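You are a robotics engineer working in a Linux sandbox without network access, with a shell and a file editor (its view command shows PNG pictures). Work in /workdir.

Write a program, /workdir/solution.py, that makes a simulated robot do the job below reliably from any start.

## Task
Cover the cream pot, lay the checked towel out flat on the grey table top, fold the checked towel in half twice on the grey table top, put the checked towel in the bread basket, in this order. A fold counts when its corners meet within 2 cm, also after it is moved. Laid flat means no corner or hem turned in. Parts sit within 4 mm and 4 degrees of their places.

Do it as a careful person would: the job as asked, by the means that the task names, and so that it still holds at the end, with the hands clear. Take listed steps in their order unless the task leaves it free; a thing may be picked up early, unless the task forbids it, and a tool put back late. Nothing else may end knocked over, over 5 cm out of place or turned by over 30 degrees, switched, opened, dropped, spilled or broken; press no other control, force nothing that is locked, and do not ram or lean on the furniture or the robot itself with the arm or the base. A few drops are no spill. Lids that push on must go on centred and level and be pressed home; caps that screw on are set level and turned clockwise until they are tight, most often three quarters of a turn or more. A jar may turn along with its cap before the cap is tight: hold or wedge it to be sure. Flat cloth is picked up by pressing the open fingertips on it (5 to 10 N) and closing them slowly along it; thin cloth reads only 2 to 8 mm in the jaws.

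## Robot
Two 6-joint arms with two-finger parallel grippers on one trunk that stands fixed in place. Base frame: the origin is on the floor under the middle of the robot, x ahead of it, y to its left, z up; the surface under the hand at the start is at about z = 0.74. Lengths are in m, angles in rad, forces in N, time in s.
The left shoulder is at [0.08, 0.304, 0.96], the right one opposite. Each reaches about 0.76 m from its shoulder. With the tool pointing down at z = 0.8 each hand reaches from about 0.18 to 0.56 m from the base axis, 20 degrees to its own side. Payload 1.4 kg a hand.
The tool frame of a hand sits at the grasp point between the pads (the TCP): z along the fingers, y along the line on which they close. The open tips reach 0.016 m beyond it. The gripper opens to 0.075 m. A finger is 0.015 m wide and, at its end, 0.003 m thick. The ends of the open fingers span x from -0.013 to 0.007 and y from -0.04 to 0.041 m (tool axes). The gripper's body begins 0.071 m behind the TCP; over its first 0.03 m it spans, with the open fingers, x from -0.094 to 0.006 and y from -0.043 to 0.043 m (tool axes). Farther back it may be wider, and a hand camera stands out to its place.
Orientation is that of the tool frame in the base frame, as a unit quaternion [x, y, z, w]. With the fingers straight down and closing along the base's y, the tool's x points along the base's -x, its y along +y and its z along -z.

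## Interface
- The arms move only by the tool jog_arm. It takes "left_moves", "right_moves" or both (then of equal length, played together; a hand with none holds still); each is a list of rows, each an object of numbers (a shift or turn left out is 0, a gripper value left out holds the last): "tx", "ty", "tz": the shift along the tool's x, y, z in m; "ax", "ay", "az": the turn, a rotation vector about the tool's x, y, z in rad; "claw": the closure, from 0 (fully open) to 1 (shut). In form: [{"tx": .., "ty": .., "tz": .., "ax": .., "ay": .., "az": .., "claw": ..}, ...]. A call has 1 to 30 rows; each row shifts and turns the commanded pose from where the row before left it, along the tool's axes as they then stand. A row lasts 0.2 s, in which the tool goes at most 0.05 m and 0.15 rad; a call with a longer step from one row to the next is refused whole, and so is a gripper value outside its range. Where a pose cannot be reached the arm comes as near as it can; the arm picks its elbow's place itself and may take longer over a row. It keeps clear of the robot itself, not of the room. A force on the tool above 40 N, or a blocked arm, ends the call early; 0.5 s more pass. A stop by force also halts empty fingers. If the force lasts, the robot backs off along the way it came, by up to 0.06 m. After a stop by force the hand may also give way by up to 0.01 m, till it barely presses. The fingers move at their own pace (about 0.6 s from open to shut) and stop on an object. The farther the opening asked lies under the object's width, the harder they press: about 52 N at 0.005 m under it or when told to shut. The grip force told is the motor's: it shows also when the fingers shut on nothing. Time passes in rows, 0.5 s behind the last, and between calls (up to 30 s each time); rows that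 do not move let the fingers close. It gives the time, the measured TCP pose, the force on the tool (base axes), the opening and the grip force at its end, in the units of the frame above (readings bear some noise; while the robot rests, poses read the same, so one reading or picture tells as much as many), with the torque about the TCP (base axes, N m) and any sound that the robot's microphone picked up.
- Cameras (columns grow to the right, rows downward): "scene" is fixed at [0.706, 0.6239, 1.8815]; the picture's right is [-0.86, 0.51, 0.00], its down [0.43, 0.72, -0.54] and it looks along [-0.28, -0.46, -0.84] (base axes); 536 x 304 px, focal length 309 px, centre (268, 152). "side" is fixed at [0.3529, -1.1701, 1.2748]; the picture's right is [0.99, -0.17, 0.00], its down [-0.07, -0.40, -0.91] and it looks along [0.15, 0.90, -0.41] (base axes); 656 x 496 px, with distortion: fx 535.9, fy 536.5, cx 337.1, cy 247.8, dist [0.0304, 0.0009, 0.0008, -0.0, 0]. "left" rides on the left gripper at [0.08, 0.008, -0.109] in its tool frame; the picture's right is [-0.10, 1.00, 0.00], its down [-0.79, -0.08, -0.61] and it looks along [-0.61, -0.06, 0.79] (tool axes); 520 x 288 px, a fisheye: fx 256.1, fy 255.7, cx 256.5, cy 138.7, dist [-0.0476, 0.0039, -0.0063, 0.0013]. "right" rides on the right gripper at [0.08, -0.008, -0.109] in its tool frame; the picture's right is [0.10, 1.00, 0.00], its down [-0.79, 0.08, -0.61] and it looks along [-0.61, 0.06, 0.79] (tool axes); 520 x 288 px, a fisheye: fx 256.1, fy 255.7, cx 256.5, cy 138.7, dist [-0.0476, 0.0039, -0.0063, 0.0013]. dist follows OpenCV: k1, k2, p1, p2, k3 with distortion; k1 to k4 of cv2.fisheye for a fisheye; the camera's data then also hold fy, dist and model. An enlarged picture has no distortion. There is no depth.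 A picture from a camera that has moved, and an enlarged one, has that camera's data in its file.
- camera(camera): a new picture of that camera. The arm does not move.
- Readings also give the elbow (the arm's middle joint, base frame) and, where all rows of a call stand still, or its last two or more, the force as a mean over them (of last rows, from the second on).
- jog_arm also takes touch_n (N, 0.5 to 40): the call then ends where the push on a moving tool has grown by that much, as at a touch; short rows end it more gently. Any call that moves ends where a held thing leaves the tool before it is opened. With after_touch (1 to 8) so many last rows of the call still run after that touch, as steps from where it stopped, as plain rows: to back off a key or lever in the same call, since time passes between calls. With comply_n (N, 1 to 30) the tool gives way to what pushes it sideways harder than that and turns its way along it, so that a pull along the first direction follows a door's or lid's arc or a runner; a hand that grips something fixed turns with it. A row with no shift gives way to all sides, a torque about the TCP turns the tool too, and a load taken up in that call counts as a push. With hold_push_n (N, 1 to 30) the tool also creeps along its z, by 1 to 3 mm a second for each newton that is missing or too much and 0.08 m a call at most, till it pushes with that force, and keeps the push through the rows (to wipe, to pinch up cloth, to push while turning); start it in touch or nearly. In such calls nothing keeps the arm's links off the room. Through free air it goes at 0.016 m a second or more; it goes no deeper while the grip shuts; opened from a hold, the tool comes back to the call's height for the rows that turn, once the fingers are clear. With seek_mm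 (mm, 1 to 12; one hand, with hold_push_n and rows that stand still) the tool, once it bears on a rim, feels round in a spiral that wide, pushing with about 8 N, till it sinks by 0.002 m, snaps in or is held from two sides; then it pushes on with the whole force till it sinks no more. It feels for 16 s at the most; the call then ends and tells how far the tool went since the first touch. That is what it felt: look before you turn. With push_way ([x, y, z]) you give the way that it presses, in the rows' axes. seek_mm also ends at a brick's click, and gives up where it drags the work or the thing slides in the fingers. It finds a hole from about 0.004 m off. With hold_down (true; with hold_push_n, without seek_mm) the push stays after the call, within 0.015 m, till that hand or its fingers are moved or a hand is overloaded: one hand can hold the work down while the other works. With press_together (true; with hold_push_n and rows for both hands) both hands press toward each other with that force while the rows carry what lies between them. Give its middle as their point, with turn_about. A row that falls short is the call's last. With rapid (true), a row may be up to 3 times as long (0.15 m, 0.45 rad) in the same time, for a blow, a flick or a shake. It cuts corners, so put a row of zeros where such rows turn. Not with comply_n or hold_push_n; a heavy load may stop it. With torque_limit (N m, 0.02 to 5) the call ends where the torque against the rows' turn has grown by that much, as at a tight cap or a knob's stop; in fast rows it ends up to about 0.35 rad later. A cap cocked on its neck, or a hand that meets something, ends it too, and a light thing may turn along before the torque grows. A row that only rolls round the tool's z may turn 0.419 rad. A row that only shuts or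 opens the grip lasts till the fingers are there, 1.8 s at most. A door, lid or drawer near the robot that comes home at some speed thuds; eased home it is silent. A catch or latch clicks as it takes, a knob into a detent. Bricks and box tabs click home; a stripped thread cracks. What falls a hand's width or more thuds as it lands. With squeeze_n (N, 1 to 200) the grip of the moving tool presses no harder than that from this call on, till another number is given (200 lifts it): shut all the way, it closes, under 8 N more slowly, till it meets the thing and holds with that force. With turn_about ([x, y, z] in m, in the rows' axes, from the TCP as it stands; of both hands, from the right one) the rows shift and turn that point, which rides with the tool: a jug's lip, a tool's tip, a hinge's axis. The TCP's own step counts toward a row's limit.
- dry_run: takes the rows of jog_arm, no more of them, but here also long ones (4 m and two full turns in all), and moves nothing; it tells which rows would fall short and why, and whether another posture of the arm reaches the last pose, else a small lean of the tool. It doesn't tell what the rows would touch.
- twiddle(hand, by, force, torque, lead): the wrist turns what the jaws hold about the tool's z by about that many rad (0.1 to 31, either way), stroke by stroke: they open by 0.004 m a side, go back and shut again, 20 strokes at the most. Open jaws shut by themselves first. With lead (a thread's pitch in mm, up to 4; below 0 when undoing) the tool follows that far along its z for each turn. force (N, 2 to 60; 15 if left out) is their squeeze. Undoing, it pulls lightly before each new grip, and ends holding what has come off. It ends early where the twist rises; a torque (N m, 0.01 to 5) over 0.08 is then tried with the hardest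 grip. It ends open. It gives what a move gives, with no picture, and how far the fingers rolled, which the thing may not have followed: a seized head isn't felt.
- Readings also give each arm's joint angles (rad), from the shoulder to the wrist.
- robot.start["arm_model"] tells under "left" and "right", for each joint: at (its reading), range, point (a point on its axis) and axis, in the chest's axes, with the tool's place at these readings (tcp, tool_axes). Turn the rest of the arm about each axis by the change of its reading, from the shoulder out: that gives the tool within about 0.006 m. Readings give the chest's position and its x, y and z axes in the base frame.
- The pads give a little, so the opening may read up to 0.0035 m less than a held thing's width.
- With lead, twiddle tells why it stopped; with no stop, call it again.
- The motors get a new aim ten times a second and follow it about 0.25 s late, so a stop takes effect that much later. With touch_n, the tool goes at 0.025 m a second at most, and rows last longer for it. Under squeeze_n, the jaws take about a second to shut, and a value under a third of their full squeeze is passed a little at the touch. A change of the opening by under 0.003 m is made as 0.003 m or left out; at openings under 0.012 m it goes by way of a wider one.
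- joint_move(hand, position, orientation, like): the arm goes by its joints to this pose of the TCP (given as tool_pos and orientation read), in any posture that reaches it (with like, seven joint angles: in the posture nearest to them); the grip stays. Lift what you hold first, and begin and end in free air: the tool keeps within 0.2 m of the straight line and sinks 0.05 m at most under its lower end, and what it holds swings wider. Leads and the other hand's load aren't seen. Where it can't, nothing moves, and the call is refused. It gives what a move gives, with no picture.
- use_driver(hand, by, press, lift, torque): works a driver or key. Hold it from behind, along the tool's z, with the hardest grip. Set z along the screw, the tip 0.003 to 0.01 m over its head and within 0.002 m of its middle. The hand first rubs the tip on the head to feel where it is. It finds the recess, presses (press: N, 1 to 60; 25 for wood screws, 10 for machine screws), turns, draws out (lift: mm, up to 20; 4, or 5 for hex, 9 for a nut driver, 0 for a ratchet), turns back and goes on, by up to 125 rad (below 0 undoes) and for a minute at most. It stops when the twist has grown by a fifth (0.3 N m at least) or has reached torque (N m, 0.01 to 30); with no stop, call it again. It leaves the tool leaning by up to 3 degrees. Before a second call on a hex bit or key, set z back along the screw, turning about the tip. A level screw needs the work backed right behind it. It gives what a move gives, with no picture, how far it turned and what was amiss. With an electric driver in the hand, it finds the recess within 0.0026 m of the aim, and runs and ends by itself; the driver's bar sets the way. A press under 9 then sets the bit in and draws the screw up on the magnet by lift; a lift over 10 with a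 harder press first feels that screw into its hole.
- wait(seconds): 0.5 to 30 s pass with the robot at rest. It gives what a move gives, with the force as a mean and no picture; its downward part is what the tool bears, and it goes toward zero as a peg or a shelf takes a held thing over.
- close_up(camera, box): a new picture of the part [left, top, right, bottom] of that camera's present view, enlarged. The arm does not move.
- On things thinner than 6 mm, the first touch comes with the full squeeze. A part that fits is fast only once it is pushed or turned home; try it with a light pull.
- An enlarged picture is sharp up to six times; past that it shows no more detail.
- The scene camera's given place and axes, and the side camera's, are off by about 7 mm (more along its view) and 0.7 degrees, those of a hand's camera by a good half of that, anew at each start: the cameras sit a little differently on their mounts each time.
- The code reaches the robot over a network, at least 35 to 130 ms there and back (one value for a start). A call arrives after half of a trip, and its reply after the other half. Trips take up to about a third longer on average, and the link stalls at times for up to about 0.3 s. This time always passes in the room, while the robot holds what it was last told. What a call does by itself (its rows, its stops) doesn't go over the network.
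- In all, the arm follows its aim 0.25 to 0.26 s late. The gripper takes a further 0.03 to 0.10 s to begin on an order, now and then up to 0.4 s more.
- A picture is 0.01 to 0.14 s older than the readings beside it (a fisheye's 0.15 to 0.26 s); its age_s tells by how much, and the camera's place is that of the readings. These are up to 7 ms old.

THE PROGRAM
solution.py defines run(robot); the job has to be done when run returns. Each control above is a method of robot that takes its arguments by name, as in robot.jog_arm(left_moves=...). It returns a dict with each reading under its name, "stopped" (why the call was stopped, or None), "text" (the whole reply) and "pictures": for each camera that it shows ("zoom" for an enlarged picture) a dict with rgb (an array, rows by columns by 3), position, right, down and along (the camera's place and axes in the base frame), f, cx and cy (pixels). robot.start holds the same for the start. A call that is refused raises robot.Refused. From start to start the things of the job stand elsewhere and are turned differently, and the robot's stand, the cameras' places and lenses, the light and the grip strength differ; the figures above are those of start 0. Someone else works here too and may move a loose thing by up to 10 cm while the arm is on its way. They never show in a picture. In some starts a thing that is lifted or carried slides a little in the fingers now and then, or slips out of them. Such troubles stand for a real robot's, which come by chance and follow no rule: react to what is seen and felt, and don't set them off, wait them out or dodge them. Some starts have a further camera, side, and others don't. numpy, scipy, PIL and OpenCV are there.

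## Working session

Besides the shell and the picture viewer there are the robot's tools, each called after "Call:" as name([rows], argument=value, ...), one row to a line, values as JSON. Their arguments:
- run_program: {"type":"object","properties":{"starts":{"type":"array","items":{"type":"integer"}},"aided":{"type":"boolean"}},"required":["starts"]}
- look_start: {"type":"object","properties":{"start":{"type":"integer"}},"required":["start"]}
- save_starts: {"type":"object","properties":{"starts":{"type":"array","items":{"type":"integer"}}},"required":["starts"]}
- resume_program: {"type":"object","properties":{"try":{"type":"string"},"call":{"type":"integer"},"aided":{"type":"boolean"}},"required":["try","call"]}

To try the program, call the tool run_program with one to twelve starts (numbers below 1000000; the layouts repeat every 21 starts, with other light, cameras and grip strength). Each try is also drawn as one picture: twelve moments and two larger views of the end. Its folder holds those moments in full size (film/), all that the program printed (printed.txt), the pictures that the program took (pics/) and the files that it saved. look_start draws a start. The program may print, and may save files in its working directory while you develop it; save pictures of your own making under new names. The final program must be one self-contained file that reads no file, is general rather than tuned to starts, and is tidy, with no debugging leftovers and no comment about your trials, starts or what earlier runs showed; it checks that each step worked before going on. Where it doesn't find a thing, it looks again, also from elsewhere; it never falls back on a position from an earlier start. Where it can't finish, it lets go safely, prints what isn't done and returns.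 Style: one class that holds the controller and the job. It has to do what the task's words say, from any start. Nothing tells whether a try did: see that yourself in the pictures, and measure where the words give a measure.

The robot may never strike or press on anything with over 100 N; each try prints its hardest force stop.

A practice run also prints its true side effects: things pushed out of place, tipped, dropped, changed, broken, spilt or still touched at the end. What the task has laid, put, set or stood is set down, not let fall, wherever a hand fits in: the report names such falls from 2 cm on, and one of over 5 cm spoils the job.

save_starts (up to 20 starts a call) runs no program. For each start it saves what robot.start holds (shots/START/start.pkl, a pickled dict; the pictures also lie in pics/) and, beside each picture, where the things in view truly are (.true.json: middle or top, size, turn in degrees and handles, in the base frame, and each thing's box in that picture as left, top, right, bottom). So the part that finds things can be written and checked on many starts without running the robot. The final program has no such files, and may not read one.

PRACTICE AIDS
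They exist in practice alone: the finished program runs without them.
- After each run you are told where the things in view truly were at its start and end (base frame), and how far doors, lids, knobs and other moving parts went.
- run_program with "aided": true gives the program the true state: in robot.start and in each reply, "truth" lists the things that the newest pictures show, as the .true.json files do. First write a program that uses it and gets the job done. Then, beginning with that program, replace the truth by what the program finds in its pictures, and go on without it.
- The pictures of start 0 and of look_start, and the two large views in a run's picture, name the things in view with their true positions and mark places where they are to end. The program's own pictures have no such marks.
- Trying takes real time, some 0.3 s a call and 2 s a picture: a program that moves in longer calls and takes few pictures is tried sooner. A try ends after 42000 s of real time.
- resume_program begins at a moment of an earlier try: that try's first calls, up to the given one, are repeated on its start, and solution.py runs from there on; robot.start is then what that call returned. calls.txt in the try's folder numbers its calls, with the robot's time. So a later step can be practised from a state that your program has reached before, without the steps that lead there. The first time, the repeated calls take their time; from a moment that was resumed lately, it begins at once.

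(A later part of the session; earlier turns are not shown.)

```bash
cd /workdir && cat src/25_things.py src/30_sight.py
```

```text
    # ------------------------------------------------------------------ finding the table, the basket, the pot and its lid

    @staticmethod
    def blueness(view):
        logs = np.log(cv2.GaussianBlur(view["rgb"].astype(np.float32), (0, 0), 0.8) + 6)
        return logs[..., 2] - logs[..., 0]

    def blue_in(self, view, margin):
        """The pixels that are bluer than the grey things by a margin."""
        blue = self.blueness(view)
        lit = view["rgb"][..., 2] > 0.42 * np.median(view["rgb"][..., 2][abs(blue - 0.1) < 0.25])
        return lit & (blue > np.median(blue[abs(blue - 0.1) < 0.25]) + margin)

    def mapped(self, view, values, height):
        """A picture's values laid on the map at some height, and where the picture shows the map at all."""
        pixels = project(view, at_height(GRID, height)).astype(np.float32)
        seen = cv2.remap(1 - self.hidden(view), pixels, None, cv2.INTER_NEAREST) > 0
        return cv2.remap(values.astype(np.float32), pixels, None, cv2.INTER_LINEAR, borderMode=cv2.BORDER_REPLICATE), seen

    def find_rectangle(self, views, height, half, belongs, guess, reach):
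        """Middle and turn of a rectangle, and how well it shows.

        belongs tells, from 0 to 1, which points are of it, given their blueness and lightness beside the table's.
        """
        votes, weights = 0, 0.2
        for view in views:
            blue, seen = self.mapped(view, self.blueness(view), height)
            light = self.mapped(view, np.log(view["rgb"].mean(2) + 6), height)[0]
            bare = seen & (norm(GRID - [0.5, 0.05]) < 0.2) & (abs(blue - 0.15) < 0.35)
            if bare.sum() > 500:
                weight = seen * (0.3 / norm(at_height(GRID, height) - view["position"]))
                vote = belongs(blue - np.median(blue[bare]), light - np.median(light[bare]))
                # What stands high enlarges a thing in some views, so a vote against counts more.
                weight *= 2 - 1.5 * vote
                votes, weights = votes + weight * (2 * vote - 1), weights + weight
        sides = np.repeat(1j**np.arange(4), 24)
        outline = sides * (1 + 1j * np.tile(np.linspace(-0.85, 0.85, 24), 4))
        outline = outline.real * half[0] + 1j * outline.imag * half[1]
        best, lever = np.array(guess, float), np.array([1, 1, 1 / max(half)])
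        for step in (0.02, 0.005, 0.001):
            blurred = ndimage.gaussian_filter(votes / weights, (0.4 * step + 0.002) / CELL)
            poses = best + np.array(list(itertools.product(*(np.arange(-far, far + 1e-6, size) for far, size in zip(reach, step * lever)))))
            scores = 0
            for sign in (1, -1):
                points = poses[:, :1] + 1j * poses[:, 1:2] + np.exp(1j * poses[:, 2:]) * (outline - sign * (step + 0.004) * sides)
                scores += sign * on_map(blurred, np.stack([points.real, points.imag], -1)).mean(1) / 2
            best, reach = poses[scores.argmax()], 1.2 * step * lever
        return best, scores.max()

    def find_table(self, views):
        pose, shown = self.find_rectangle(views, TABLE_Z, TABLE_HALF, lambda blue, light: np.exp(-(blue / 0.11)**2 - (light / 0.9)**4), [0.6, 0, 0], [0.2, 0.5, 1])
        self.table_middle, self.table_turn = pose[:2], pose[2]
        self.note("table", pose, round(shown, 2))
        return shown > 0.1

    def find_wooden(self, views, height, half, guess, reach):
        """A wooden rectangle's pose, its corners on the table, and whether it shows."""
        pose, shown = self.find_rectangle(views, height, half, lambda blue, _: np.clip(-2 * blue - 0.3, 0, 1), np.r_[guess, self.table_turn], reach)
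        return pose, self.on_table(pose[:2] + (SIGNS * half) @ np.array([way(pose[2]), across(way(pose[2]))])), shown > 0.15

    def find_basket(self, views):
        pose, corners, shows = self.find_wooden(views, BASKET_TOP, BASKET_HALF, self.spot(-0.05, 0), [0.25, 0.5, 0.8])
        self.note("basket", pose, shows)
        if shows:
            self.basket, self.basket_edge = pose, corners[:, 1].max()
        return shows

    def find_board(self, views):
        pose, corners, shows = self.find_wooden(views, TABLE_Z + 0.006, BOARD_HALF, self.pot[:2], [0.06, 0.1, 0.45])
        self.board_edge = corners[:, 0].min() if shows else self.on_table(self.pot)[0] - 0.05
        self.note("board", pose, self.board_edge, shows)

    def agreed(self, views, masks, height, radius):
        """How well the views agree, for each point of the map, that a disc at some height lies within their masks."""
        maps = [self.mapped(view, mask, height) for view, mask in zip(views, masks)]
        share = sum(values * seen for values, seen in maps) / np.maximum(sum(seen for _, seen in maps), 2)
        return cv2.filter2D(share**2, -1, disc(radius) / disc(radius).sum())

    def blue_things(self, views):
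        """Rough poses of the pot and of its lid, from where all views agree on solid blue or on cream within blue."""
        blues = [self.blue_in(view, 0.35) for view in views]
        solids = [blue.astype(np.uint8) for blue in blues]
        for solid in solids:
            for contour in cv2.findContours(solid, cv2.RETR_EXTERNAL, cv2.CHAIN_APPROX_SIMPLE)[0]:
                cv2.fillConvexPoly(solid, cv2.convexHull(contour), 1)
        low, high = (self.agreed(views, solids, height, 0.028) for height in (TABLE_Z + 0.017, POT_RIM - 0.012))
        cream = low * self.agreed(views, [solid & ~blue for solid, blue in zip(solids, blues)], POT_RIM - 0.008, 0.016)
        is_open = cream.max() > 0.15
        best = np.unravel_index((low * high + 3 * is_open * cream).argmax(), low.shape)
        pot = np.r_[GRID[best], POT_RIM, 0, 0]
        if high[best] < 0.15:
            return None, None
        if not is_open:
            return pot, pot.copy()
        others = [solid & ~silhouette(view, round_body(POT, pot)) for view, solid in zip(views, solids)]
        low = self.agreed(views, others, TABLE_Z + 0.017, 0.028) * (norm(GRID - pot[:2]) > 0.06)
        self.note("blue", pot[:2], GRID.reshape(-1, 2)[low.argmax()], np.array([high[best], cream.max(), low.max()]))
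        return pot, np.r_[GRID.reshape(-1, 2)[low.argmax()], TABLE_Z + 0.013, 0, 0] if low.max() > 0.3 else None

    def fit_round(self, views, shape, guess, tilting, rising=0.01, cover=None):
        """Fit a round blue thing to its outlines. Returns its pose and the share of the outlines that fits.

        The first ring shows badly, so an outline counts only where another ring is outermost.
        tilting and rising tell how unsure the guess is; cover holds the points of a thing in front.
        """
        ways = way(np.linspace(0, 2 * np.pi, 48, endpoint=False))
        spread = np.r_[0.02, 0.02, rising, tilting, tilting, [0.002 * (len(views) > 1)] * 3 * len(views)]
        scales = [view["f"] / norm(view["position"] - guess[:3]) for view in views]
        covers = [self.hidden(view) > 0 if cover is None else ndimage.binary_dilation(silhouette(view, cover), iterations=6) for view in views]
        masks = []
        for view, covered in zip(views, covers):
            patches = ndimage.label(ndimage.binary_opening(self.blue_in(view, 0.27) & ~covered, iterations=2))[0]
            inside = patches[silhouette(view, round_body(shape, guess))]
            masks.append((patches > 0) & np.isin(patches, np.flatnonzero(np.bincount(inside) > 0.03 * len(inside))))

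        def bodies(errors):
            return round_body(shape, guess + (errors * spread)[:5]) + (errors * spread)[5:].reshape(-1, 1, 1, 3)

        def misses(errors):
            return np.concatenate([((project(view, body) @ ways).max((0, 1)) - bound)[usable] / scale
                                   for view, body, scale, (bound, usable) in zip(views, bodies(errors), scales, bounds)])

        def cost(errors, margin):
            miss = misses(errors)
            return np.r_[np.sign(miss) * np.sqrt(np.log1p((6 * miss / margin)**2)), errors]

        errors = np.zeros(len(spread))
        for margin in (0.015, 0.012, 0.008, 0.005, 0.003):
            bounds = []
            for view, mask, covered, body, scale in zip(views, masks, covers, bodies(errors), scales):
                blot = np.argwhere(mask & (ndimage.distance_transform_edt(~silhouette(view, body)) < margin * scale))[:, ::-1]
                if len(blot) < 100:
                    return guess, 0.0
                pixels = project(view, body).reshape(-1, 2)
                outermost = (pixels @ ways).argmax(0)
                in_sight = ndimage.map_coordinates(ndimage.binary_erosion(~covered, iterations=3), pixels[outermost].T[::-1], order=0)
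                bounds.append(((blot @ ways).max(0) + 0.5, in_sight & (outermost >= body.shape[1])))
            errors = least_squares(cost, errors, args=(margin,), max_nfev=15).x
        return guess + (errors * spread)[:5], (abs(misses(errors)) < 0.0012).sum() / max(len(misses(errors)), 14 * len(views))

    # ------------------------------------------------------------------ seeing the towel

    def hidden(self, view, for_cloth=False):
        """The pixels of a hand's view that show its own gripper or, when looking for cloth, the pot."""
        height, width = view["rgb"].shape[:2]
        if view["camera"] not in HANDS:
            return np.zeros((height, width), np.uint8)
        position, axes = view["tool"]
        lines = sight_lines(view, np.stack(np.meshgrid(np.arange(width), np.arange(height)), -1)) @ view["axes"].T @ axes
        lens = (view["position"] - position) @ axes
        hits = lens + lines * (FINGERTIP[2] - lens[2]) / np.maximum(lines[..., 2:], 0.01)
        back, aside = 0.01 - hits[..., 0], abs(hits[..., 1]) - view["opening"] / 2
        mask = ((back > 0) & (aside > -0.004 - 0.1 * back) & (aside < 0.009 + 1.25 * back) | (back > 0.09)).astype(np.uint8)
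        if for_cloth and (self.pot[:3] - view["position"]) @ view["axes"][:, 2] > 0.06:
            mask |= silhouette(view, round_body(((0.046, -0.06), (0.046, 0.01), (0.02, 0.04)), self.pot))
        return mask

    def from_above(self, views):
        """A map of the table's log colours, less those of its bare top, and where they were seen."""
        points = at_height(GRID, TABLE_Z)
        inside = (abs(self.on_table(GRID)) < TABLE_HALF + 0.03).all(-1)
        colours, nearest = np.zeros(points.shape, np.float32), np.full(inside.shape, 0.8)
        for view in views:
            pixels = project(view, points).astype(np.float32)
            logs = np.log(cv2.GaussianBlur(view["rgb"].astype(np.float32), (0, 0), 1.2) + 6)
            logs = cv2.remap(logs, pixels, None, cv2.INTER_LINEAR, borderMode=cv2.BORDER_REPLICATE)
            seen = inside & (cv2.remap(1 - self.hidden(view, True), pixels, None, cv2.INTER_NEAREST) > 0)
            seen &= logs.max(-1) > np.median(logs[seen]) - 0.9
            blue = logs[..., 2] - logs[..., 0]
            change = cv2.blur(abs(blue - cv2.blur(blue, (15, 15))), (9, 9))
            bare = seen & (change <= np.percentile(change[seen], 15))
            distance = norm(points - view["position"])
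            better = seen & (distance < nearest)
            colours[better], nearest[better] = logs[better] - np.median(logs[bare], axis=0), distance[better]
        return colours, nearest < 0.8

    def towel_in(self, views):
        """The towel's outline on the map, with its area, its corners and the lie of its checks."""
        colours, seen = self.from_above(views)
        tint, blue = colours @ [0.75, -2, 1.25], colours @ [-1, 0, 1]
        stripes = cv2.morphologyEx(((tint > 0.05) & (blue > 0.02)).astype(np.uint8), cv2.MORPH_OPEN, disc(0.002))
        white = (blue < -0.04) & (blue > -0.3) & (colours[..., 0] > -0.1) & (cv2.dilate(stripes, disc(0.016)) > 0)
        white &= (abs(self.on_table(GRID)) < TABLE_HALF - 0.004).all(-1)
        mask = cv2.morphologyEx(stripes, cv2.MORPH_CLOSE, disc(0.014)) | white
        mask = cv2.morphologyEx(cv2.morphologyEx(mask, cv2.MORPH_CLOSE, disc(0.004)), cv2.MORPH_OPEN, disc(0.002))
        labels = ndimage.label(ndimage.binary_fill_holes(mask))[0]
        votes = np.bincount(labels[(blue > 0.3) & (labels > 0)], minlength=1)
        if votes.max() < 40:
            raise RuntimeError("the towel is not in view")
        mask = labels == votes.argmax()
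        along, both, aside = (ndimage.gaussian_filter(np.clip(tint, -0.1, 0.3), 2.5, order) for order in ((2, 0), (1, 1), (0, 2)))
        bend = (along - aside + 2j * both) * mask
        weave = ndimage.gaussian_filter(bend**2, 6) / (ndimage.gaussian_filter(abs(bend)**2, 6) + 1e-7)
        towel = SimpleNamespace(mask=mask, seen=seen, colours=colours, weave=weave, points=GRID[mask],
                                area=mask.sum() * CELL**2 / (TOWEL_LONG * TOWEL_SHORT))
        towel.corners = self.corners_of(towel)
        return towel

    def corners_of(self, towel):
        """The points of an outline, each with its tip, the way into the cloth and how like a hemmed corner it is."""
        window = disc(0.03).astype(np.float32)
        share = cv2.filter2D((towel.mask | ~towel.seen).astype(np.float32), -1, window / window.sum())
        share = np.where(towel.mask & ~ndimage.binary_erosion(towel.mask), share, 1)
        corners = []
        for index in np.argwhere((share < 0.39) & (share == ndimage.minimum_filter(share, 21))):
            tip = GRID[tuple(index)]
            inward = unit(towel.points[norm(towel.points - tip) < 0.04].mean(0) - tip)
            weave = on_map(towel.weave, tip + np.outer([0.025, 0.04, 0.055], inward)).mean()
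            likeness = -(weave * np.exp(-4j * bearing(inward))).real - 10 * max(abs(share[tuple(index)] - 0.26) - 0.02, 0)
            free = self.off_basket(tip) > 0.025 and (abs(self.on_table(tip + 0.02 * inward)) < TABLE_HALF).all()
            if free and all(norm(corner.tip - tip) > 0.02 for corner in corners):
                corners.append(SimpleNamespace(tip=tip, inward=inward, likeness=likeness))
        return corners

    def overlook(self, aside=None):
        """Look across the working part of the table, each hand from its own side."""
        aside, views = self.centre if aside is None else aside, []
        limits = self.on_table(np.array([[0.4, -0.46], [0.4, 0.48]]))[:, 1]
        for lean in (-0.05, 0.33):
            self.move({hand: [self.raised(hand), self.station(hand, -0.19, np.clip(aside + 0.22 * SIDE[hand], *limits), 0.3, -1.4 * SIDE[hand], lean)]
                       for hand in HANDS}, claw=0, rest=2)
            views += [self.look(hand, WIDE_BOX) for hand in HANDS]
        return self.towel_in(views)

    def view_down(self, hand, point, distance=0.2):
        """A hand's wide picture of the table round a point."""
        self.regard(hand, at_height(point, TABLE_Z), distance)
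        return self.look(hand, WIDE_BOX)

    def find_towel(self):
        """Look for the towel on the working part of the table and, failing that, in the basket and farther out."""
        with contextlib.suppress(RuntimeError):
            return self.overlook()
        views = []
        for hand, point in (("right", self.basket), ("right", self.spot(0, 0)), ("left", self.spot(0.05, 0.35))):
            self.park(OTHER[hand])
            views.append(self.view_down(hand, point, 0.25))
        return self.towel_in(views)

    @staticmethod
    def outermost(towel, points, direction):
        """The one of some points of the towel that lies farthest in a direction, taken as a corner."""
        tip = points[(points @ direction).argmax()]
        return SimpleNamespace(tip=tip, inward=unit(towel.points[norm(towel.points - tip) < 0.04].mean(0) - tip), likeness=0)

    def same_corner(self, towel, corner):
        """A corner as a new look at the towel shows it."""
        found = [seen for seen in towel.corners if norm(seen.tip - corner.tip) < 0.05]
        if found:
            return min(found, key=lambda seen: norm(seen.tip - corner.tip))
        near = towel.points[norm(towel.points - corner.tip) < 0.08]
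        if len(near) < 200:
            raise RuntimeError("the corner is not where it was")
        return self.outermost(towel, near, -corner.inward)

    @staticmethod
    def rectangle_of(towel):
        """The corners of the rectangle round the towel, and how far the cloth stays off each."""
        box = cv2.boxPoints(cv2.minAreaRect(towel.points.astype(np.float32))).astype(float)
        return box, np.array([norm(towel.points - corner).min() for corner in box])
```

```bash
cd /workdir && cat src/40_towel.py
```

```text
    # ------------------------------------------------------------------ handling cloth

    def grasp_place(self, hand, point, along, leeway=1.2):
        """The place on the table whose jaws close most nearly across a direction, with little lean; None if out of reach."""
        outward = bearing(point - SHOULDER[hand][:2])
        choices = []
        for offset, flip, lean in itertools.product(np.arange(-12, 13) * 0.1, (0, np.pi), np.arange(-12, 19) * 0.05):
            roll = wrap(bearing(along) + flip + offset - outward)
            cost = 2 * abs(offset) + 0.7 * abs(lean) + 0.1 * abs(roll) + max(abs(roll) - 1.6, 0)
            if abs(offset) <= leeway and abs(roll) < JOINT_HIGH[5] + 0.3:
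                choices.append((cost, outward + roll, lean))
        for _, heading, lean in sorted(choices):
            if all(self.orientation(hand, place_at(point, height, heading, lean), 0) is not None for height in (-0.035, 0.04)):
                return place_at(point, 0, heading, lean)
        return None

    def hover(self, places, width):
        """Bring the open hands over their places on the table."""
        if any(place is None for place in places.values()):
            raise RuntimeError("the towel lies out of reach")
        self.move({hand: [self.raised(hand), shifted(place, rise=0.11), shifted(place, rise=0.02)] for hand, place in places.items()},
                  claw=1 - width / FULL_OPENING)

    def press(self, places, within=0.0025, tries=2):
        """Set the fingertips down on the table from just over their places."""
        self.settle(places, within, tries)
        # The soft arm slides outward as it presses, so it aims a little toward its shoulder.
        self.nudge({hand: np.r_[0.005 * unit(SHOULDER[hand][:2] - place[:2]), -0.03] for hand, place in places.items()})

    def gather(self, places, width, rise):
        """Shut the pressing fingertips and lift them. Tells whether they caught cloth."""
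        closure = 1 - width / FULL_OPENING
        down = np.mean([-UP @ self.aimed[hand][1] for hand in places], 0)
        self.follow({hand: [self.aimed[hand]] * 3 for hand in places}, [closure, closure, 1], hold_push_n=7, push_way=unit(down).tolist())
        try:
            self.move({hand: [shifted(place, rise=rise)] for hand, place in places.items()}, pace=0.02)
        except RuntimeError:
            return False
        self.note("pinched", {hand: round(self.opening(hand), 4) for hand in places})
        return all(map(self.holds, places))

    def pinch(self, hand, place, width=FULL_OPENING):
        self.hover({hand: place}, width)
        self.press({hand: place})
        return self.gather({hand: place}, width, 0.05)

    def holds(self, hand):
        return 0.0011 < self.opening(hand) < 0.025

    def check_hold(self, hands):
        if not all(map(self.holds, hands)):
            raise RuntimeError("the towel has slipped from the jaws")

    def can_take(self, hand, corner):
        return self.grasp_place(hand, corner.tip + INSET * corner.inward, corner.inward, 0.9) is not None

    def take_corner(self, hand, corner):
        """Look at a corner from close by and pinch it."""
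        for inset in (INSET, 0.024, 0.03):
            place = self.grasp_place(hand, corner.tip + inset * corner.inward, corner.inward)
            if place is None:
                break
            self.move({hand: [self.raised(hand), shifted(place, rise=0.13)]}, claw=0, rest=2)
            corner = self.same_corner(self.towel_in([self.look(hand, WIDE_BOX)]), corner)
            self.note("corner", hand, corner.tip, round(corner.likeness, 2))
            if self.pinch(hand, self.grasp_place(hand, corner.tip + inset * corner.inward, corner.inward), 2 * inset + 0.01):
                self.backward[hand] = corner.inward @ way(self.place[hand][3]) < 0
                return
        raise RuntimeError("the jaws do not catch the corner")

    def take_hem(self, hem):
        """Pinch both corners of a hem, the first giving slack for the second."""
        first = max(HANDS, key=lambda hand: norm(hem.corners[hand].tip - SHOULDER[hand][:2]))
        second = OTHER[first]
        self.take_corner(first, hem.corners[first])
        self.move({first: [shifted(self.place[first], 0.025 * unit(hem.corners[second].tip - hem.corners[first].tip), -0.02)]})
        self.take_corner(second, hem.corners[second])
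        self.check_hold(HANDS)

    def let_go(self, hands, gap=0.045):
        """Open the jaws and draw the fingers back off the cloth."""
        self.settle(hands, 0.004, 1)
        self.note("setting", *hands)
        self.grip(hands, gap)
        backs = {hand: -0.045 * self.orientation(hand, self.place[hand])[:, 2] for hand in hands}
        self.move({hand: [shifted(self.place[hand], back[:2], back[2] + rise) for rise in (0, 0.06)] for hand, back in backs.items()}, pace=0.025)

    def give_up_hold(self, hand):
        """Open the jaws and take the hand away, first from the trunk if it is near."""
        self.grip([hand], FULL_OPENING)
        if self.place[hand][0] < 0.24:
            self.nudge({hand: np.array([0.03, 0, 0.01])})
        self.park(hand)

    def set_down(self, hand):
        """Lower what a hand trails onto the free part of the table and leave it there."""
        aside = np.clip(self.on_table(self.place[hand])[1], self.basket_edge + 0.15, TABLE_HALF[1] - 0.08)
        self.move({hand: [self.station(hand, LANE, aside, 0.03)]})
        self.let_go([hand], 0.06)
        self.park(hand)

    def recover(self):
        """After a setback: set down on the table what the hands hold, and take them clear."""
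        holder = next((hand for hand in HANDS if self.holds(hand) and self.place[hand][2] > TABLE_Z + 0.08), None)
        for hand in HANDS:
            if hand != holder:
                self.give_up_hold(hand)
        if holder:
            self.trail_out(holder, CORNER_HANG)
            self.set_down(holder)

    # ------------------------------------------------------------------ laying the towel out flat

    def span_places(self, ahead, centre, height, apart, trailing=0.0):
        """Places of both hands with the towel between them; its corners point inward, or by an angle toward the robot."""
        places = {}
        for hand in HANDS:
            place = self.station(hand, ahead, centre + apart / 2 * SIDE[hand], height, SIDE[hand] * (np.pi * self.backward[hand] - np.pi / 2 - trailing))
            # The wrists reach high up only with the fingers leaning forward.
            place[4:] = np.interp(height, [0.1, 0.39], [0, 0.55]) * way(self.table_turn - place[3])
            places[hand] = place
        return places

    def stretch(self, most=0.6):
        """Hang the towel between the hands and draw them apart till it is taut, or so far at most. Returns how far apart they are."""
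        def distance():
            return norm(self.fingertips("left") - self.fingertips("right"))

        centre = min(self.centre, self.on_table(np.array([0.4, 0.1]))[1])
        apart = np.clip(distance() - 0.02, 0.26, most - 0.04)
        ends = self.span_places(-0.13, centre, 0.38, apart)
        middle = (self.place["left"][:2] + self.place["right"][:2] + ends["left"][:2] + ends["right"][:2]) / 4
        line = unit(unit(self.place["left"][:2] - self.place["right"][:2]) + across(way(self.table_turn)))
        self.move({hand: [place_at(middle + apart / 2 * SIDE[hand] * line, 0.24, (self.place[hand][3] + ends[hand][3]) / 2), ends[hand]]
                   for hand in HANDS}, pace=0.04)
        with contextlib.suppress(RuntimeError):
            self.move({hand: [place] for hand, place in self.span_places(-0.13, centre, 0.38, most).items()}, pace=0.012, touch_n=9)
        self.check_hold(HANDS)
        self.note("stretched", round(distance(), 3))
        return distance()

    def lay(self, apart, course, yaws=(0, 0)):
        """Swing the towel, hanging between both hands, through (ahead, height) pairs, one to a row; yaws are for the hands low and high."""
        centre = min(self.centre, TABLE_HALF[1] - 0.035 - apart / 2)
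        steps = [self.span_places(ahead, centre, height, apart - 0.01, np.interp(height, [0.04, 0.15], yaws)) for ahead, height in course]
        self.move({hand: [steps[0][hand]] for hand in HANDS}, pace=0.03, rest=5)
        self.check_hold(HANDS)
        self.note("hanging")
        self.move({hand: [step[hand] for step in steps[1:]] for hand in HANDS}, pace=0.148, rest=1, rapid=True)
        self.check_hold(HANDS)

    def lay_toward(self, apart):
        """Draw the hanging towel toward the robot, so that its lower hem stays behind and lies free."""
        self.lay(apart, [(self.board_edge - 0.013, 0.335), (-0.09, 0.29), (-0.19, 0.2), (-0.25, 0.11), (-0.25, 0.03)])

    def lay_away(self, apart, hang=HEM_HANG, yaws=(0.75, 0.6)):
        """Swing the hanging towel toward the robot and, while it trails, lay it out up to the board."""
        end = self.board_edge - 0.036
        back = max(end - 0.232, self.abreast(0.225))
        swing = [(0.24, hang + 0.08), (0.14, hang + 0.08), (0, hang + 0.08), (0.02, hang + 0.055), (0.06, hang - 0.03), (0.11, 0.55 * hang), (0.165, 0.3 * hang)]
        self.lay(apart, [(back + ahead, height) for ahead, height in swing] + [(end - 0.04, 0.045), (end - 0.018, 0.036), (end, 0.03)], yaws)

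    def trail_out(self, hand, hang):
        """Lift the towel, which hangs by so much from one hand, and trail it out along the table to that hand's side."""
        side, limit = SIDE[hand], TABLE_HALF[1] - 0.04
        tail = np.clip(self.on_table(np.array([0.4, -0.18 * side]))[1], self.basket_edge + 0.08, limit - 0.05)
        head = min(tail + 0.48 * side, limit)
        height = np.sqrt(max((hang - 0.04)**2 - (head - tail)**2, 0.08**2))
        self.move({hand: [np.r_[self.place[hand][:2], max(self.place[hand][2], TABLE_Z + 0.3), self.place[hand][3:]],
                          self.station(hand, LANE, tail + 0.1 * side, hang + 0.03), self.station(hand, LANE, tail, hang + 0.03),
                          self.station(hand, LANE, tail + 0.08 * side, hang - 0.025), self.station(hand, LANE, head, height)]})
        return head

    def draw_out(self, hand, hang):
        """Trail the towel out with one hand and find its tail with the other."""
        other = OTHER[hand]
        head = self.trail_out(hand, hang)
        self.check_hold([hand])
        self.move({other: [self.station(other, LANE - 0.08, head - 0.44 * SIDE[hand], 0.3, 0)]}, claw=0, rest=2)
        towel = self.towel_in([self.look(other, WIDE_BOX)])
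        self.note("shot", "tail")
        return self.outermost(towel, towel.points, SIDE[other] * across(way(self.table_turn)))

    def take_heap(self, hand, towel):
        """Pinch the towel somewhere near its middle."""
        for aside in (0.05, -0.05, 0):
            towel = self.towel_in([self.view_down(hand, towel.points.mean(0))])
            depth = ndimage.distance_transform_edt(towel.mask)[towel.mask] * CELL
            points = towel.points[depth > min(0.045, 0.8 * depth.max())]
            point = points[norm(points - towel.points.mean(0) - [0, aside]).argmin()]
            if self.pinch(hand, self.grasp_place(hand, point, point - SHOULDER[hand][:2])):
                return
        raise RuntimeError("the jaws do not catch the towel")

    def take_any_corner(self, towel, doubt):
        """Take a corner that shows, or else draw the towel out till one does. Returns the hand that has it."""
        def nearer(point):
            return "left" if point[1] > -0.02 else "right"

        corners = [corner for corner in towel.corners if corner.likeness > 0.3 + doubt and self.can_take(nearer(corner.tip), corner)]
        corner = max(corners, key=lambda corner: corner.likeness, default=None)
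        hand = nearer(corner.tip if corner else towel.points.mean(0) + [0, 0.1])
        self.park(OTHER[hand])
        if corner is None:
            self.take_heap(hand, towel)
            corner = self.draw_out(hand, HEAP_HANG)
            self.set_down(hand)
            hand = OTHER[hand]
        self.take_corner(hand, corner)
        return hand

    def take_apex(self, apart):
        """Lay down the towel that hangs by its diagonal, and move the left hand on to the corner a long hem from the right hand."""
        self.lay_away(apart, DIAGONAL_HANG, (0, 0))
        self.let_go(["left"])
        self.move({"left": [self.raised("left"), self.station("left", -0.24, self.on_table(self.place["right"])[1] + 0.5, 0.28, -1.2)]}, claw=0, rest=2)
        towel = self.towel_in([self.look("left", WIDE_BOX)])
        self.note("shot", "apex")
        beyond = towel.points[norm(towel.points - self.place["right"][:2]) > 0.34]
        if not len(beyond):
            raise RuntimeError("the towel's corner is not in view")
        self.take_corner("left", self.same_corner(towel, self.outermost(towel, beyond, -way(self.table_turn - 0.35))))

    def open_up(self, hand):
        """From a corner in a hand, change holds till a long hem is stretched between both. Returns how far apart they are."""
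        for _ in range(3):
            self.give_up_hold(OTHER[hand])
            self.take_corner(OTHER[hand], self.draw_out(hand, CORNER_HANG))
            hand, apart = OTHER[hand], self.stretch()
            # The tail is mostly the opposite corner, even where a deep grip makes the span short.
            for longest in (HEM_SPAN - 0.015, MOST_SPAN, MOST_SPAN):
                if apart < longest:
                    break
                self.take_apex(apart)
                hand, apart = "left", self.stretch()
            if LEAST_SPAN < apart < MOST_SPAN:
                return apart
        raise RuntimeError("the towel does not open")

    def long_hems(self, towel):
        """Pairs of corners between which a long hem lies on top, the likeliest first."""
        hems = []
        for pair in itertools.combinations(towel.corners, 2):
            left, right = sorted(pair, key=lambda corner: -self.on_table(corner.tip)[1])
            length, along = norm(left.tip - right.tip), unit(left.tip - right.tip)
            inward = across(along) * np.sign(across(along) @ (left.inward + right.inward))
            strip = np.linspace(left.tip - 0.04 * along, right.tip + 0.04 * along, 30) + 0.025 * inward
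            aligned = (on_map(towel.weave * towel.mask, strip) * np.exp(-4j * bearing(along))).real.mean()
            score = aligned - 4 * abs(length - TOWEL_LONG) + 0.15 * (left.likeness + right.likeness)
            if score > 0.3 and -0.11 < length - TOWEL_LONG < 0.03 and self.can_take("left", left) and self.can_take("right", right):
                hems.append(SimpleNamespace(score=score, corners={"left": left, "right": right}, far=inward @ way(self.table_turn) < 0,
                                            clean=min(left.likeness, right.likeness) > 0.3 and length > TOWEL_LONG - 0.03))
        return sorted(hems, key=lambda hem: -hem.score)

    def is_flat(self, towel):
        box, gaps = self.rectangle_of(towel)
        sides = np.sort(norm(box[1:3] - box[:2]))
        self.note("flat?", round(towel.area, 3), sides, gaps, self.on_table(box)[:, 0])
        return towel.area > 0.98 and gaps.max() < 0.022 and (abs(sides - 0.012 - [TOWEL_SHORT, TOWEL_LONG]) < 0.02).all()

    def flatten(self):
        """Lay the towel toward the robot, which frees its far hem, and out again by that hem, till it lies flat."""
        swings, setbacks = 1, 0
        for _ in range(20):
            towel = self.find_towel()
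            self.note("laid")
            if self.is_flat(towel):
                return towel
            hems = self.long_hems(towel) if setbacks < 2 else []
            ready = [hem for hem in hems if hem.far and hem.clean and (swings == 0 or swings < 3 and towel.area > 0.85)]
            self.note("ROUND", round(towel.area, 2), [(round(hem.score, 2), hem.far, hem.clean) for hem in hems], [round(c.likeness, 2) for c in towel.corners])
            try:
                if hems:
                    self.take_hem((ready or hems)[0])
                    hand, apart = "right", self.stretch(HEM_SPAN)
                else:
                    hand, apart = self.take_any_corner(towel, 0.4 * setbacks), 0.0
                if apart < LEAST_SPAN:
                    ready, apart = [], self.open_up(hand)
                self.note("LAY", round(apart, 3), "away" if ready else "toward")
                (self.lay_away if ready else self.lay_toward)(apart)
                self.let_go(HANDS)
                # Hems on a towel that shows only half its size may be those of two layers.
                swings, setbacks = (swings + 1) * bool(ready), (setbacks + 1) * (bool(hems) and towel.area < 0.56)
            except SETBACKS as setback:
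                self.note("TROUBLE", setback)
                setbacks += 1
                self.recover()
        raise RuntimeError("the towel does not lie flat")
```

```bash
cd /workdir && cat src/50_fold.py src/devtail.py build.sh tmp/base.py tmp/pp.py tmp/g1.py tmp/e8.py
```

```text
    # ------------------------------------------------------------------ folding the towel and putting it away

    def frame_of(self, towel):
        """The middle of the rectangle round the towel, and the steps from there to its far and its left side."""
        box = self.rectangle_of(towel)[0]
        ahead, aside = sorted((box[1:3] - box[:2]) / 2, key=lambda step: -abs(unit(step) @ way(self.table_turn)))
        return box.mean(0), ahead * np.sign(ahead @ way(self.table_turn)), aside * np.sign(aside @ across(way(self.table_turn)))

    @staticmethod
    def reach_of(towel, point, direction):
        """How far the cloth goes on from a point in a direction."""
        offsets = towel.points - point
        return (offsets[abs(offsets @ across(direction)) < 0.02] @ direction).max()

    @staticmethod
    def course(origin, direction, heading, steps):
        """Places along a line, from rows of the distance, the height and the fingers' backward slant."""
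        back = -direction @ np.c_[way(heading), across(way(heading))]
        return [place_at(origin + distance * direction, height, heading, *(slant * back)) for distance, height, slant in steps]

    def trail(self, courses, gap=0.035):
        """Lift the cloth clear of the table, trail it out along its course and let it go."""
        self.move({hand: [np.r_[self.place[hand][:2], course[0][2], self.place[hand][3:]]] for hand, course in courses.items()}, pace=0.03)
        self.note("shot2", "lifted")
        self.move({hand: course[:1] for hand, course in courses.items()}, pace=0.03, rest=4)
        self.check_hold(courses)
        self.note("shot2", "hangs")
        self.move({hand: course[1:] for hand, course in courses.items()}, pace=0.02, rest=1)
        self.check_hold(courses)
        self.note("shot2", "down")
        self.let_go(courses, gap)

    @staticmethod
    def phase_of(blue, mask, point, direction):
        """The swing of a map's blueness with the checks along a direction, near a point, as a complex number."""
        offsets = GRID[mask] - point[:2]
        weights = np.exp(-(norm(offsets) / 0.035)**2) + 1e-12
        swing = blue[mask] - np.average(blue[mask], weights=weights)
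        return np.average(swing * np.exp(-2j * np.pi * (offsets @ direction) / CHECK), weights=weights)

    def pinch_crease(self, towel, points, direction, rise):
        """Pinch up the towel's middle line, across a direction, near some points. It runs between two rows of checks."""
        def miss(blue, mask, point):
            return -np.angle(self.phase_of(blue, mask, point, direction) / border) * CHECK / (2 * np.pi)

        def press_miss(hand):
            view = self.look(hand)
            blue, seen = self.mapped(view, self.blueness(view), self.fingertips(hand)[2])
            return miss(blue, seen & towel.mask, self.fingertips(hand))

        blue = towel.colours @ [-1, 0, 1]
        line = np.linspace(*np.array([*points.values()])[[0, -1]], 7)
        border = 1j * np.sign(sum(self.phase_of(blue, towel.mask, point, direction).imag for point in line))
        self.note("aim", {hand: round(1000 * miss(blue, towel.mask, point), 1) for hand, point in points.items()})
        places = {hand: self.grasp_place(hand, point + miss(blue, towel.mask, point) * direction, across(direction), 0.15)
                  for hand, point in points.items()}
        self.hover(places, FULL_OPENING)
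        unsure = places
        for tries_left in range(3, -1, -1):
            self.press(unsure, 0.0012, 3)
            misses = {hand: press_miss(hand) for hand in unsure}
            self.note("misses", {hand: round(1000 * off, 1) for hand, off in misses.items()})
            unsure = {hand: shifted(places[hand], off * direction) for hand, off in misses.items() if abs(off) > 0.002}
            if not unsure or not tries_left:
                break
            places.update(unsure)
            self.nudge({hand: 0.045 * UP for hand in unsure}, 0.025)
            self.move({hand: [shifted(place, rise=0.02)] for hand, place in unsure.items()})
        if not self.gather(places, FULL_OPENING, rise):
            raise RuntimeError("the jaws do not catch the crease")
        self.note("ridge", *places)

    def fold_lengthwise(self, towel):
        """Pinch up the middle of both short hems and trail the two halves out, one on the other. Returns the strip."""
        middle, ahead, aside = self.frame_of(towel)
        points = {}
        for hand in HANDS:
            outward = SIDE[hand] * unit(aside)
            hem = towel.points[(towel.points - middle) @ outward > norm(aside) - 0.05]
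            level = middle + np.percentile((hem - middle) @ unit(ahead), [3, 97]).mean() * unit(ahead)
            points[hand] = level + (self.reach_of(towel, level, outward) - 0.015) * outward
        self.pinch_crease(towel, points, unit(ahead), 0.025)
        apart = norm(self.fingertips("left") - self.fingertips("right"))
        travel = min(0.23, -0.03 - self.abreast(0.29))
        centre = np.clip(self.on_table(np.array([0.4, 0.0]))[1], self.basket_edge + 0.29, 0.33)
        steps = ((0, 0.172, 0), (0, 0.147, 0), (travel - 0.125, 0.102, 0.18), (travel - 0.028, 0.045, 0.54), (travel, 0.022, 0.6))
        self.trail({hand: self.course(self.spot(-0.03, centre + apart / 2 * SIDE[hand]), -way(self.table_turn),
                                      self.table_turn + np.pi / 2 * np.sign(self.place[hand][3] - self.table_turn), steps) for hand in HANDS})
        return self.checked(self.overlook(centre), TOWEL_LONG, TOWEL_SHORT / 2)

    def fold_across(self, towel):
        """Pinch up the strip's middle and draw both ends up over the table's left edge, which keeps them from turning under."""
        middle, ahead, aside = self.frame_of(towel)
        middle = middle + unit(ahead) * (self.reach_of(towel, middle, unit(ahead)) - self.reach_of(towel, middle, -unit(ahead))) / 2
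        self.park("right")
        self.pinch_crease(towel, {"left": middle}, unit(aside), 0.03)
        lane = max(-0.19, self.abreast(0.33))
        travel = max(0.3, TABLE_HALF[1] - self.on_table(np.array([0.4, 0.08]))[1])
        steps = ((-0.06, 0.25, 0), (-0.06, 0.1, 0), (0.02, 0.08, 0.2), (0.14, 0.04, 0.5), (travel, 0.022, 0.6))
        self.trail({"left": self.course(self.spot(lane, TABLE_HALF[1]), -across(way(self.table_turn)), self.table_turn, steps)})
        return self.checked(self.overlook(TABLE_HALF[1] - travel + 0.08), TOWEL_LONG / 2, TOWEL_SHORT / 2)

    def checked(self, towel, long, short):
        """Pass a folded towel on if it is no bigger than it should be: a layer whose corner is off stands out."""
        box = self.rectangle_of(towel)[0]
        excess = np.sort(norm(box[1:3] - box[:2])) - [short, long]
        self.note("folded", towel, excess)
        if excess.max() > 0.05 or excess.min() < -0.02:
            raise RuntimeError("the corners of the fold do not meet")
        return towel

    def scoop(self, towel):
        """Slide the right hand's lower finger under the last crease and shut the jaws on all four layers."""
        middle, ahead, aside = self.frame_of(towel)
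        inward = unit(aside)
        crease = middle - inward * self.reach_of(towel, middle, -inward)
        start = place_at(crease - 0.003 * inward - 0.018 * unit(ahead), 0.018, bearing(ahead), 0, 1.1)
        self.move({"right": [self.raised("right"), shifted(start, rise=0.1), shifted(start, rise=0.02)]}, claw=0.47)
        self.settle(["right"], 0.0025, 2)
        self.nudge({"right": -0.026 * UP})
        self.nudge({"right": np.r_[0.052 * inward, 0]}, 0.005, touch_n=18)
        self.grip(["right"], 0)
        self.note("scooped", self.opening("right"))
        self.move({"right": [shifted(self.place["right"], rise=0.06), place_at(crease + 0.09 * inward, 0.15, start[3])]}, pace=0.025)

    def put_in_basket(self, towel):
        """Take the folded towel by its crease and draw it over the basket's far rim onto its floor."""
        self.park("left")
        self.confirm_basket()
        self.scoop(towel)
        along = way(self.basket[2])
        steps = ((-0.04, 0.25, 0), (-0.04, 0.21, 0), (0.03, 0.198, 0.1), (0.095, 0.158, 0.3), (0.135, 0.1, 0.4), (0.16, 0.07, 0.4), (0.222, 0.03, 0.4))
        self.trail({"right": self.course(self.basket[:2] + BASKET_HALF[0] * along, -along, self.basket[2] - np.pi / 2, steps)}, 0.03)
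        towel = self.checked(self.towel_in([self.view_down("right", self.basket, 0.22)]), TOWEL_LONG / 2, TOWEL_SHORT / 2)
        self.note("in basket", self.off_basket(towel.points).max())
        if self.off_basket(towel.points).max() > 0.01:
            raise RuntimeError("the towel does not lie in the basket")

    def confirm_basket(self):
        """Look at the basket anew, since it may have been moved."""
        views = [self.look("scene")]
        for swing in (-0.6, 0.6, 0):
            self.regard("right", at_height(self.basket, TABLE_Z), 0.26, swing)
            views.append(self.look("right"))
        if not self.find_basket(views):
            raise RuntimeError("the basket is not to be seen")

    # ------------------------------------------------------------------ the whole job

    def lid_sits(self):
        hand = min(HANDS, key=lambda hand: norm(self.pot[:3] - SHOULDER[hand]))
        self.park(OTHER[hand])
        sits = self.inspect_pot(hand) and self.covered()
        self.park(hand)
        return sits

    def come_to_rest(self):
        """Lower whatever a hand still holds, let it go and take both hands clear."""
        for hand in HANDS:
            self.take_stock(hand)
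            with contextlib.suppress(*SETBACKS):
                if self.holds(hand):
                    self.move({hand: [place_at(self.place[hand], 0.03, *self.place[hand][3:])]}, pace=0.02, touch_n=12)
            with contextlib.suppress(*SETBACKS):
                self.give_up_hold(hand)

    def work(self):
        """Take the steps in their order, and start over where one goes wrong."""
        self.survey()
        for _ in range(5):
            self.done = 0
            self.cover_pot()
            self.done = 1
            self.note("COVERED")
            towel = self.flatten()
            self.done = 2
            self.note("FLAT")
            try:
                towel = self.fold_across(self.fold_lengthwise(towel))
                self.done = 3
                self.put_in_basket(towel)
                if self.lid_sits():
                    return
            except SETBACKS as setback:
                self.note("TROUBLE", setback)
                self.recover()
        raise RuntimeError("the towel does not come out neatly")

    def run(self):
        try:
            self.work()
            print("The job is done.")
        except (*SETBACKS, self.robot.Refused) as setback:
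            self.come_to_rest()
            print(f"Not done: {', '.join(STEPS[self.done:])} ({setback}).")


# ======== development harness
import pickle, sys, time, traceback
np.set_printoptions(precision=3, suppress=True, linewidth=200)
class Logged:
    def __init__(s, robot):
        s._r = robot; s.start = robot.start; s.Refused = robot.Refused; s.log = [('start', {}, robot.start)]; s.th = {}; s.t0 = time.time(); s.t = 0
        s.note(robot.start)
    def note(s, r):
        for t in r.get('truth', []): s.th[t['name']] = t
        s.t = r.get('time_s', s.t)
    def __getattr__(s, n):
        def f(**k):
            try: r = getattr(s._r, n)(**k)
            except s.Refused as e:
                s.say('REFUSED', n, list(k), str(e)[:200])
                if 'push_way' not in k: raise RuntimeError('refused')
                k.pop('push_way')
                try: r = getattr(s._r, n)(**k)
                except s.Refused: k.pop('hold_push_n'); r = getattr(s._r, n)(**k)
            s.log.append((n, k, r)); s.note(r)
            odd = [q + ': ' + str(v)[:150] for q, v in r.items() if 'reach' in q or q == 'stopped' and v or 'sound' in q or 'heard' in q]
            if odd: s.say('!!', *odd)
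            return r
        return f
    def say(s, *a): print('[%d %.0fs %.0fr]' % (len(s.log) - 1, s.t, time.time() - s.t0), *a, flush=True)
    def towel(s, tag=''):
        t = s.th.get('checked towel')
        if t: s.say(tag, 'towel', np.array(t['own_corners']).tolist(), t['lies_open'], t['top_z']); return np.array(t['own_corners'])
def dev_zoom(J, cam, P, rad):
    if cam not in J.robot.start.get('pictures', {}): v = J.look(cam)
    else: v = J.view_of(cam, J.robot.start['pictures'][cam])
    H, W = v['rgb'].shape[:2]; u = project(v, P); d = rad * v['f'] / norm(np.array(P) - v['position']); u = np.clip(u, 5, [W - 5, H - 5])
    return J.look(cam, [int(max(0, u[0] - d)), int(max(0, u[1] - d)), int(min(W, u[0] + d)), int(min(H, u[1] + d))])
def packed(log):
    pack = lambda p: {**p, 'rgb': cv2.imencode('.jpg', p['rgb'][..., ::-1], [cv2.IMWRITE_JPEG_QUALITY, 96, cv2.IMWRITE_JPEG_SAMPLING_FACTOR, cv2.IMWRITE_JPEG_SAMPLING_FACTOR_444])[1].tobytes()}
    return [(n, k, {**r, 'pictures': {c: pack(p) for c, p in r.get('pictures', {}).items()}}) for n, k, r in log]
def run(robot):
    out = sys.stdout; sys.stdout = open('out.txt', 'w'); R = Logged(robot)
    try: experiment(R)
    except Exception: traceback.print_exc(file=sys.stdout); print(traceback.format_exc()[-80:], file=out)
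    finally: R.say('end'); sys.stdout.close(); sys.stdout = out; pickle.dump(packed(R.log), open('log.pkl', 'wb'))
#!/bin/bash
cd /workdir; cat src/[0-9]*.py src/devtail.py "$@" > solution.py; python3 -m py_compile solution.py; date
LAYOUTS={0: [0.564, 0.436, 0.345, -0.363], 1: [0.595, 0.196, 0.45, -0.518], 2: [0.734, 0.29, 0.483, -0.496], 3: [0.275, 0.726, 0.716, 0.027], 4: [0.647, 0.035, 0.401, -0.687], 5: [0.607, 0.198, 0.441, -0.519], 6: [0.656, 0.304, 0.441, -0.395], 7: [0.681, 0.192, 0.45, -0.525], 8: [0.641, 0.042, 0.395, -0.688], 9: [0.695, 0.303, 0.41, -0.423], 10: [0.6, 0.283, 0.445, -0.453], 11: [0.622, 0.21, 0.439, -0.56], 12: [0.605, 0.341, 0.373, -0.436], 13: [0.579, 0.261, 0.391, -0.447], 14: [0.693, 0.396, 0.41, -0.324], 15: [0.497, 0.336, 0.304, -0.402], 16: [0.645, 0.432, 0.44, -0.322], 17: [0.695, 0.179, 0.441, -0.586], 18: [0.593, 0.278, 0.345, -0.514], 19: [0.643, 0.276, 0.379, -0.512], 20: [0.655, 0.297, 0.413, -0.448]}
def layout(R):
    k=np.array(R.th['sour cream lid']['centre'][:2]+R.th['basket']['top'][:2]); return min(LAYOUTS,key=lambda s:norm(k-LAYOUTS[s]))
def setup(R):
    J=TowelJob(R)
    def note(*a):
        R.say(*a); th=R.th
        if a[0]=='table' and 'grey table top' in th: T=th['grey table top']; R.say('  ERR',(a[1]-np.r_[T['top'][:2],np.radians(T['yaw']+90)])*[1000,1000,57.3])
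        if a[0]=='basket' and 'basket' in th: T=th['basket']; R.say('  ERR',(a[1]-np.r_[T['top'][:2],np.radians(T['yaw']+90)])*[1000,1000,57.3])
        if a[0] in('inspected','lid held') and 'sour cream lid' in th: R.say('  TRUE',th['sour cream pot']['centre'],th['sour cream lid']['centre'],th['sour cream lid']['tilt'])
        if a[0] in('hanging','laid','TROUBLE','shot','shot2'):
            P=at_height(J.spot(-0.17,J.centre),0.8)
            if a[0]=='shot2':
                H=[J.fingertips(h) for h in HANDS if J.holds(h)]; P=np.mean(H,0) if H else np.mean(fresh(J,R),0); P[2]=(P[2]+.74)/2
            dev_zoom(J,'side' if a[0] in('shot2','hanging') and 'side' in R.start['pictures'] and not(a[0]=='shot2' and P[1]<-.3 and P[1]*R.start['pictures']['side']['position'][1]>0) else 'scene',P,0.4 if a[0]!='shot2' else 0.25); R.towel()
        if a[0]=='setting':
            for h in a[1:]: R.say(h,J.fingertips(h))
    J.note=note
    return J
def gaps(R,tag,pairs):
    C=R.towel(); R.say('GAP',tag,[((C[a]-C[b])*1000).round().tolist() for a,b in pairs])
def fresh(J,R):
    if not any(t['name']=='checked towel' for t in R.log[-1][2].get('truth',[])): J.look('scene')
    return np.array(R.th['checked towel']['own_corners'])
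KEYS='joint_error base_error mount table_middle table_turn pot lid basket basket_edge board_edge centre'.split()
def keep(J): pickle.dump({k:getattr(J,k) for k in KEYS},open('job.pkl','wb'))
def restore(R):
    now=R.wait(seconds=0.5); R.camera(camera='scene'); t0=R.start['time_s']
    s=min(STATES,key=lambda s:min(abs(t-t0)+1000*norm(np.array(p)-now['left_tool_pos']) for t,p in STATES[s][2])); st,d,_=STATES[s]
    R.start={**st,'pictures':{c:{**p,'rgb':np.zeros(p['rgb'],np.uint8)} for c,p in st['pictures'].items()}}
    J=setup(R); J.__dict__.update(d); J.state=now; keep(J); pickle.dump(R.start,open('start.pkl','wb'))
    for h in HANDS: J.take_stock(h)
    R.say('restored',s); return J,s
def true(J,R):
    t=next((t for t in R.log[-1][2].get('truth',[]) if t['name']=='checked towel'),None)
    if t is None: J.look('scene'); t=R.th['checked towel']
    return np.array(t['own_corners'])
def mm(x): return (np.array(x)*1000).round().astype(int).tolist()
def cant_of(J,h,d):
    y=J.pose(h)[1][:,1]; return round(float(np.degrees(y[2]*np.sign(y[:2]@d))),1)
def hold(J,hands,claws,force,**k):
    down=np.mean([-UP@J.aimed[h][1] for h in hands],0)
    J.follow({h:[J.aimed[h]]*len(claws) for h in hands},claws,hold_push_n=force,push_way=unit(down).tolist(),**k)
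def shut(J,places,w,force,steps=1,end=0.):
    c=1-w/FULL_OPENING; hold(J,places,[c]*(2 if force<9 else 5)+list(np.linspace(c,1-end/FULL_OPENING,steps+1)[1:]),force)
def undo(J,places,w,force=7):
    J.move({h:[shifted(p,rise=-.008)] for h,p in places.items()},pace=.012)
    J.follow({h:[J.aimed[h]] for h in places},1-min(w+.004,.075)/FULL_OPENING)
    J.move({h:[shifted(p,rise=.03)] for h,p in places.items()},pace=.02)
def experiment(R):
    J,s=restore(R); X=way(J.table_turn); Y=across(X); first=True
    V=[(.034,7,0,1),(.05,7,0,1),(.075,7,0,1),(.034,15,0,1),(.05,15,0,1),(.075,15,0,1),(.075,7,0,6),(.05,7,.025,1),(.05,7,-.025,1),(.075,15,.025,1),(.075,15,-.025,1),(.026,7,0,1),(.034,7,.02,1),(.034,7,-.02,1)]
    for w,force,b,steps in V:
        C=true(J,R); o=np.argsort(C[:,1]); ends={'right':o[:2],'left':o[2:]}; ends={h:e[np.argsort(C[e,0])] for h,e in ends.items()}
        places={}
        for h in HANDS:
            p=J.grasp_place(h,C[ends[h]].mean(0)[:2]-.012*SIDE[h]*Y,Y,.15); p[5]=b*np.sign(np.sin(p[3])); places[h]=p
        if first: J.hover(places,w)
        else: J.move({h:[shifted(p,rise=.02)] for h,p in places.items()},claw=1-w/FULL_OPENING)
        first=False; J.press(places,.002,2); C0=true(J,R); F0={h:J.fingertips(h) for h in HANDS}; k0={h:cant_of(J,h,X) for h in HANDS}
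        shut(J,places,w,force,steps); C1=true(J,R); F1={h:J.fingertips(h) for h in HANDS}; k1={h:cant_of(J,h,X) for h in HANDS}; fz={h:J.state[h+'_force'][2] for h in HANDS}
        J.move({h:[shifted(p,rise=.03)] for h,p in places.items()},pace=.02); C2=true(J,R); F2={h:J.fingertips(h) for h in HANDS}; op={h:round(J.opening(h)*1000,1) for h in HANDS}
        for h in HANDS: J.look(h)
        undo(J,places,w); C3=true(J,R)
        for h in HANDS:
            e=ends[h]; R.say('PINCH',(w,force,b,steps),h[0],'cant',k0[h],k1[h],'fz',fz[h],'aim',mm(F0[h][0]-C0[e,0].mean()),'slide',mm(F1[h][0]-F0[h][0]),'moved',mm((C1-C0)[e,0]),'d',mm(norm(C2[e]-F2[h])),'open',op[h],'width',mm([np.ptp(C0[e,0]),np.ptp(C3[e,0])]))
class Late(Exception): pass
def pairs(C): return [((C[a]-C[b])*1000).round().astype(int).tolist() for a,b in ((0,3),(1,2),(0,1),(2,3))]
def experiment(R):
    J=setup(R); R.say('layout',layout(R)); base=J.note
    def note(*a):
        if a[0]=='folded':
            towel=a[1]; C=fresh(J,R); R.say('FOLDED',round(towel.area,3),(a[2]*1000).round(1),'GAP',pairs(C))
            if J.off_basket(towel.points.mean(0))>0:
                m,ahead,aside=J.frame_of(towel)
                if towel.area>.4:
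                    for h in HANDS: J.park(OTHER[h]); J.view_down(h,m+SIDE[h]*.75*aside,.14)
                else: J.park('right'); J.view_down('left',m,.17)
            dev_zoom(J,'scene',at_height(towel.points.mean(0),.75),.27 if towel.area>.4 else .17)
            return
        if a[0]=='ridge':
            for h in a[1:]: J.look(h)
            R.say('RIDGE',[round(J.opening(h),4) for h in a[1:]],[J.fingertips(h) for h in a[1:]]); R.towel(); return
        if a[0]=='shot2' and a[1]!='hangs': return
        if a[0]=='hanging': return
        base(*a)
        if a[0]=='flat?':
            C=fresh(J,R); R.say('  TRUE sides',(norm(C-np.roll(C,1,0))*1000).round(),'z',((C[:,2]-.74)*1000).round(),'x',(J.on_table(C)[:,0]*1000).round())
        if a[0]=='COVERED': keep(J)
        if a[0]=='ROUND' and R.t>LIMIT: raise Late()
    J.note=note
    try:
        J.work(); R.say('DONE'); J.survey=lambda:None; J.cover_pot=lambda:None
        while R.t<LIMIT-200: J.work(); R.say('DONE')
    except Late: pass
LIMIT=620
```

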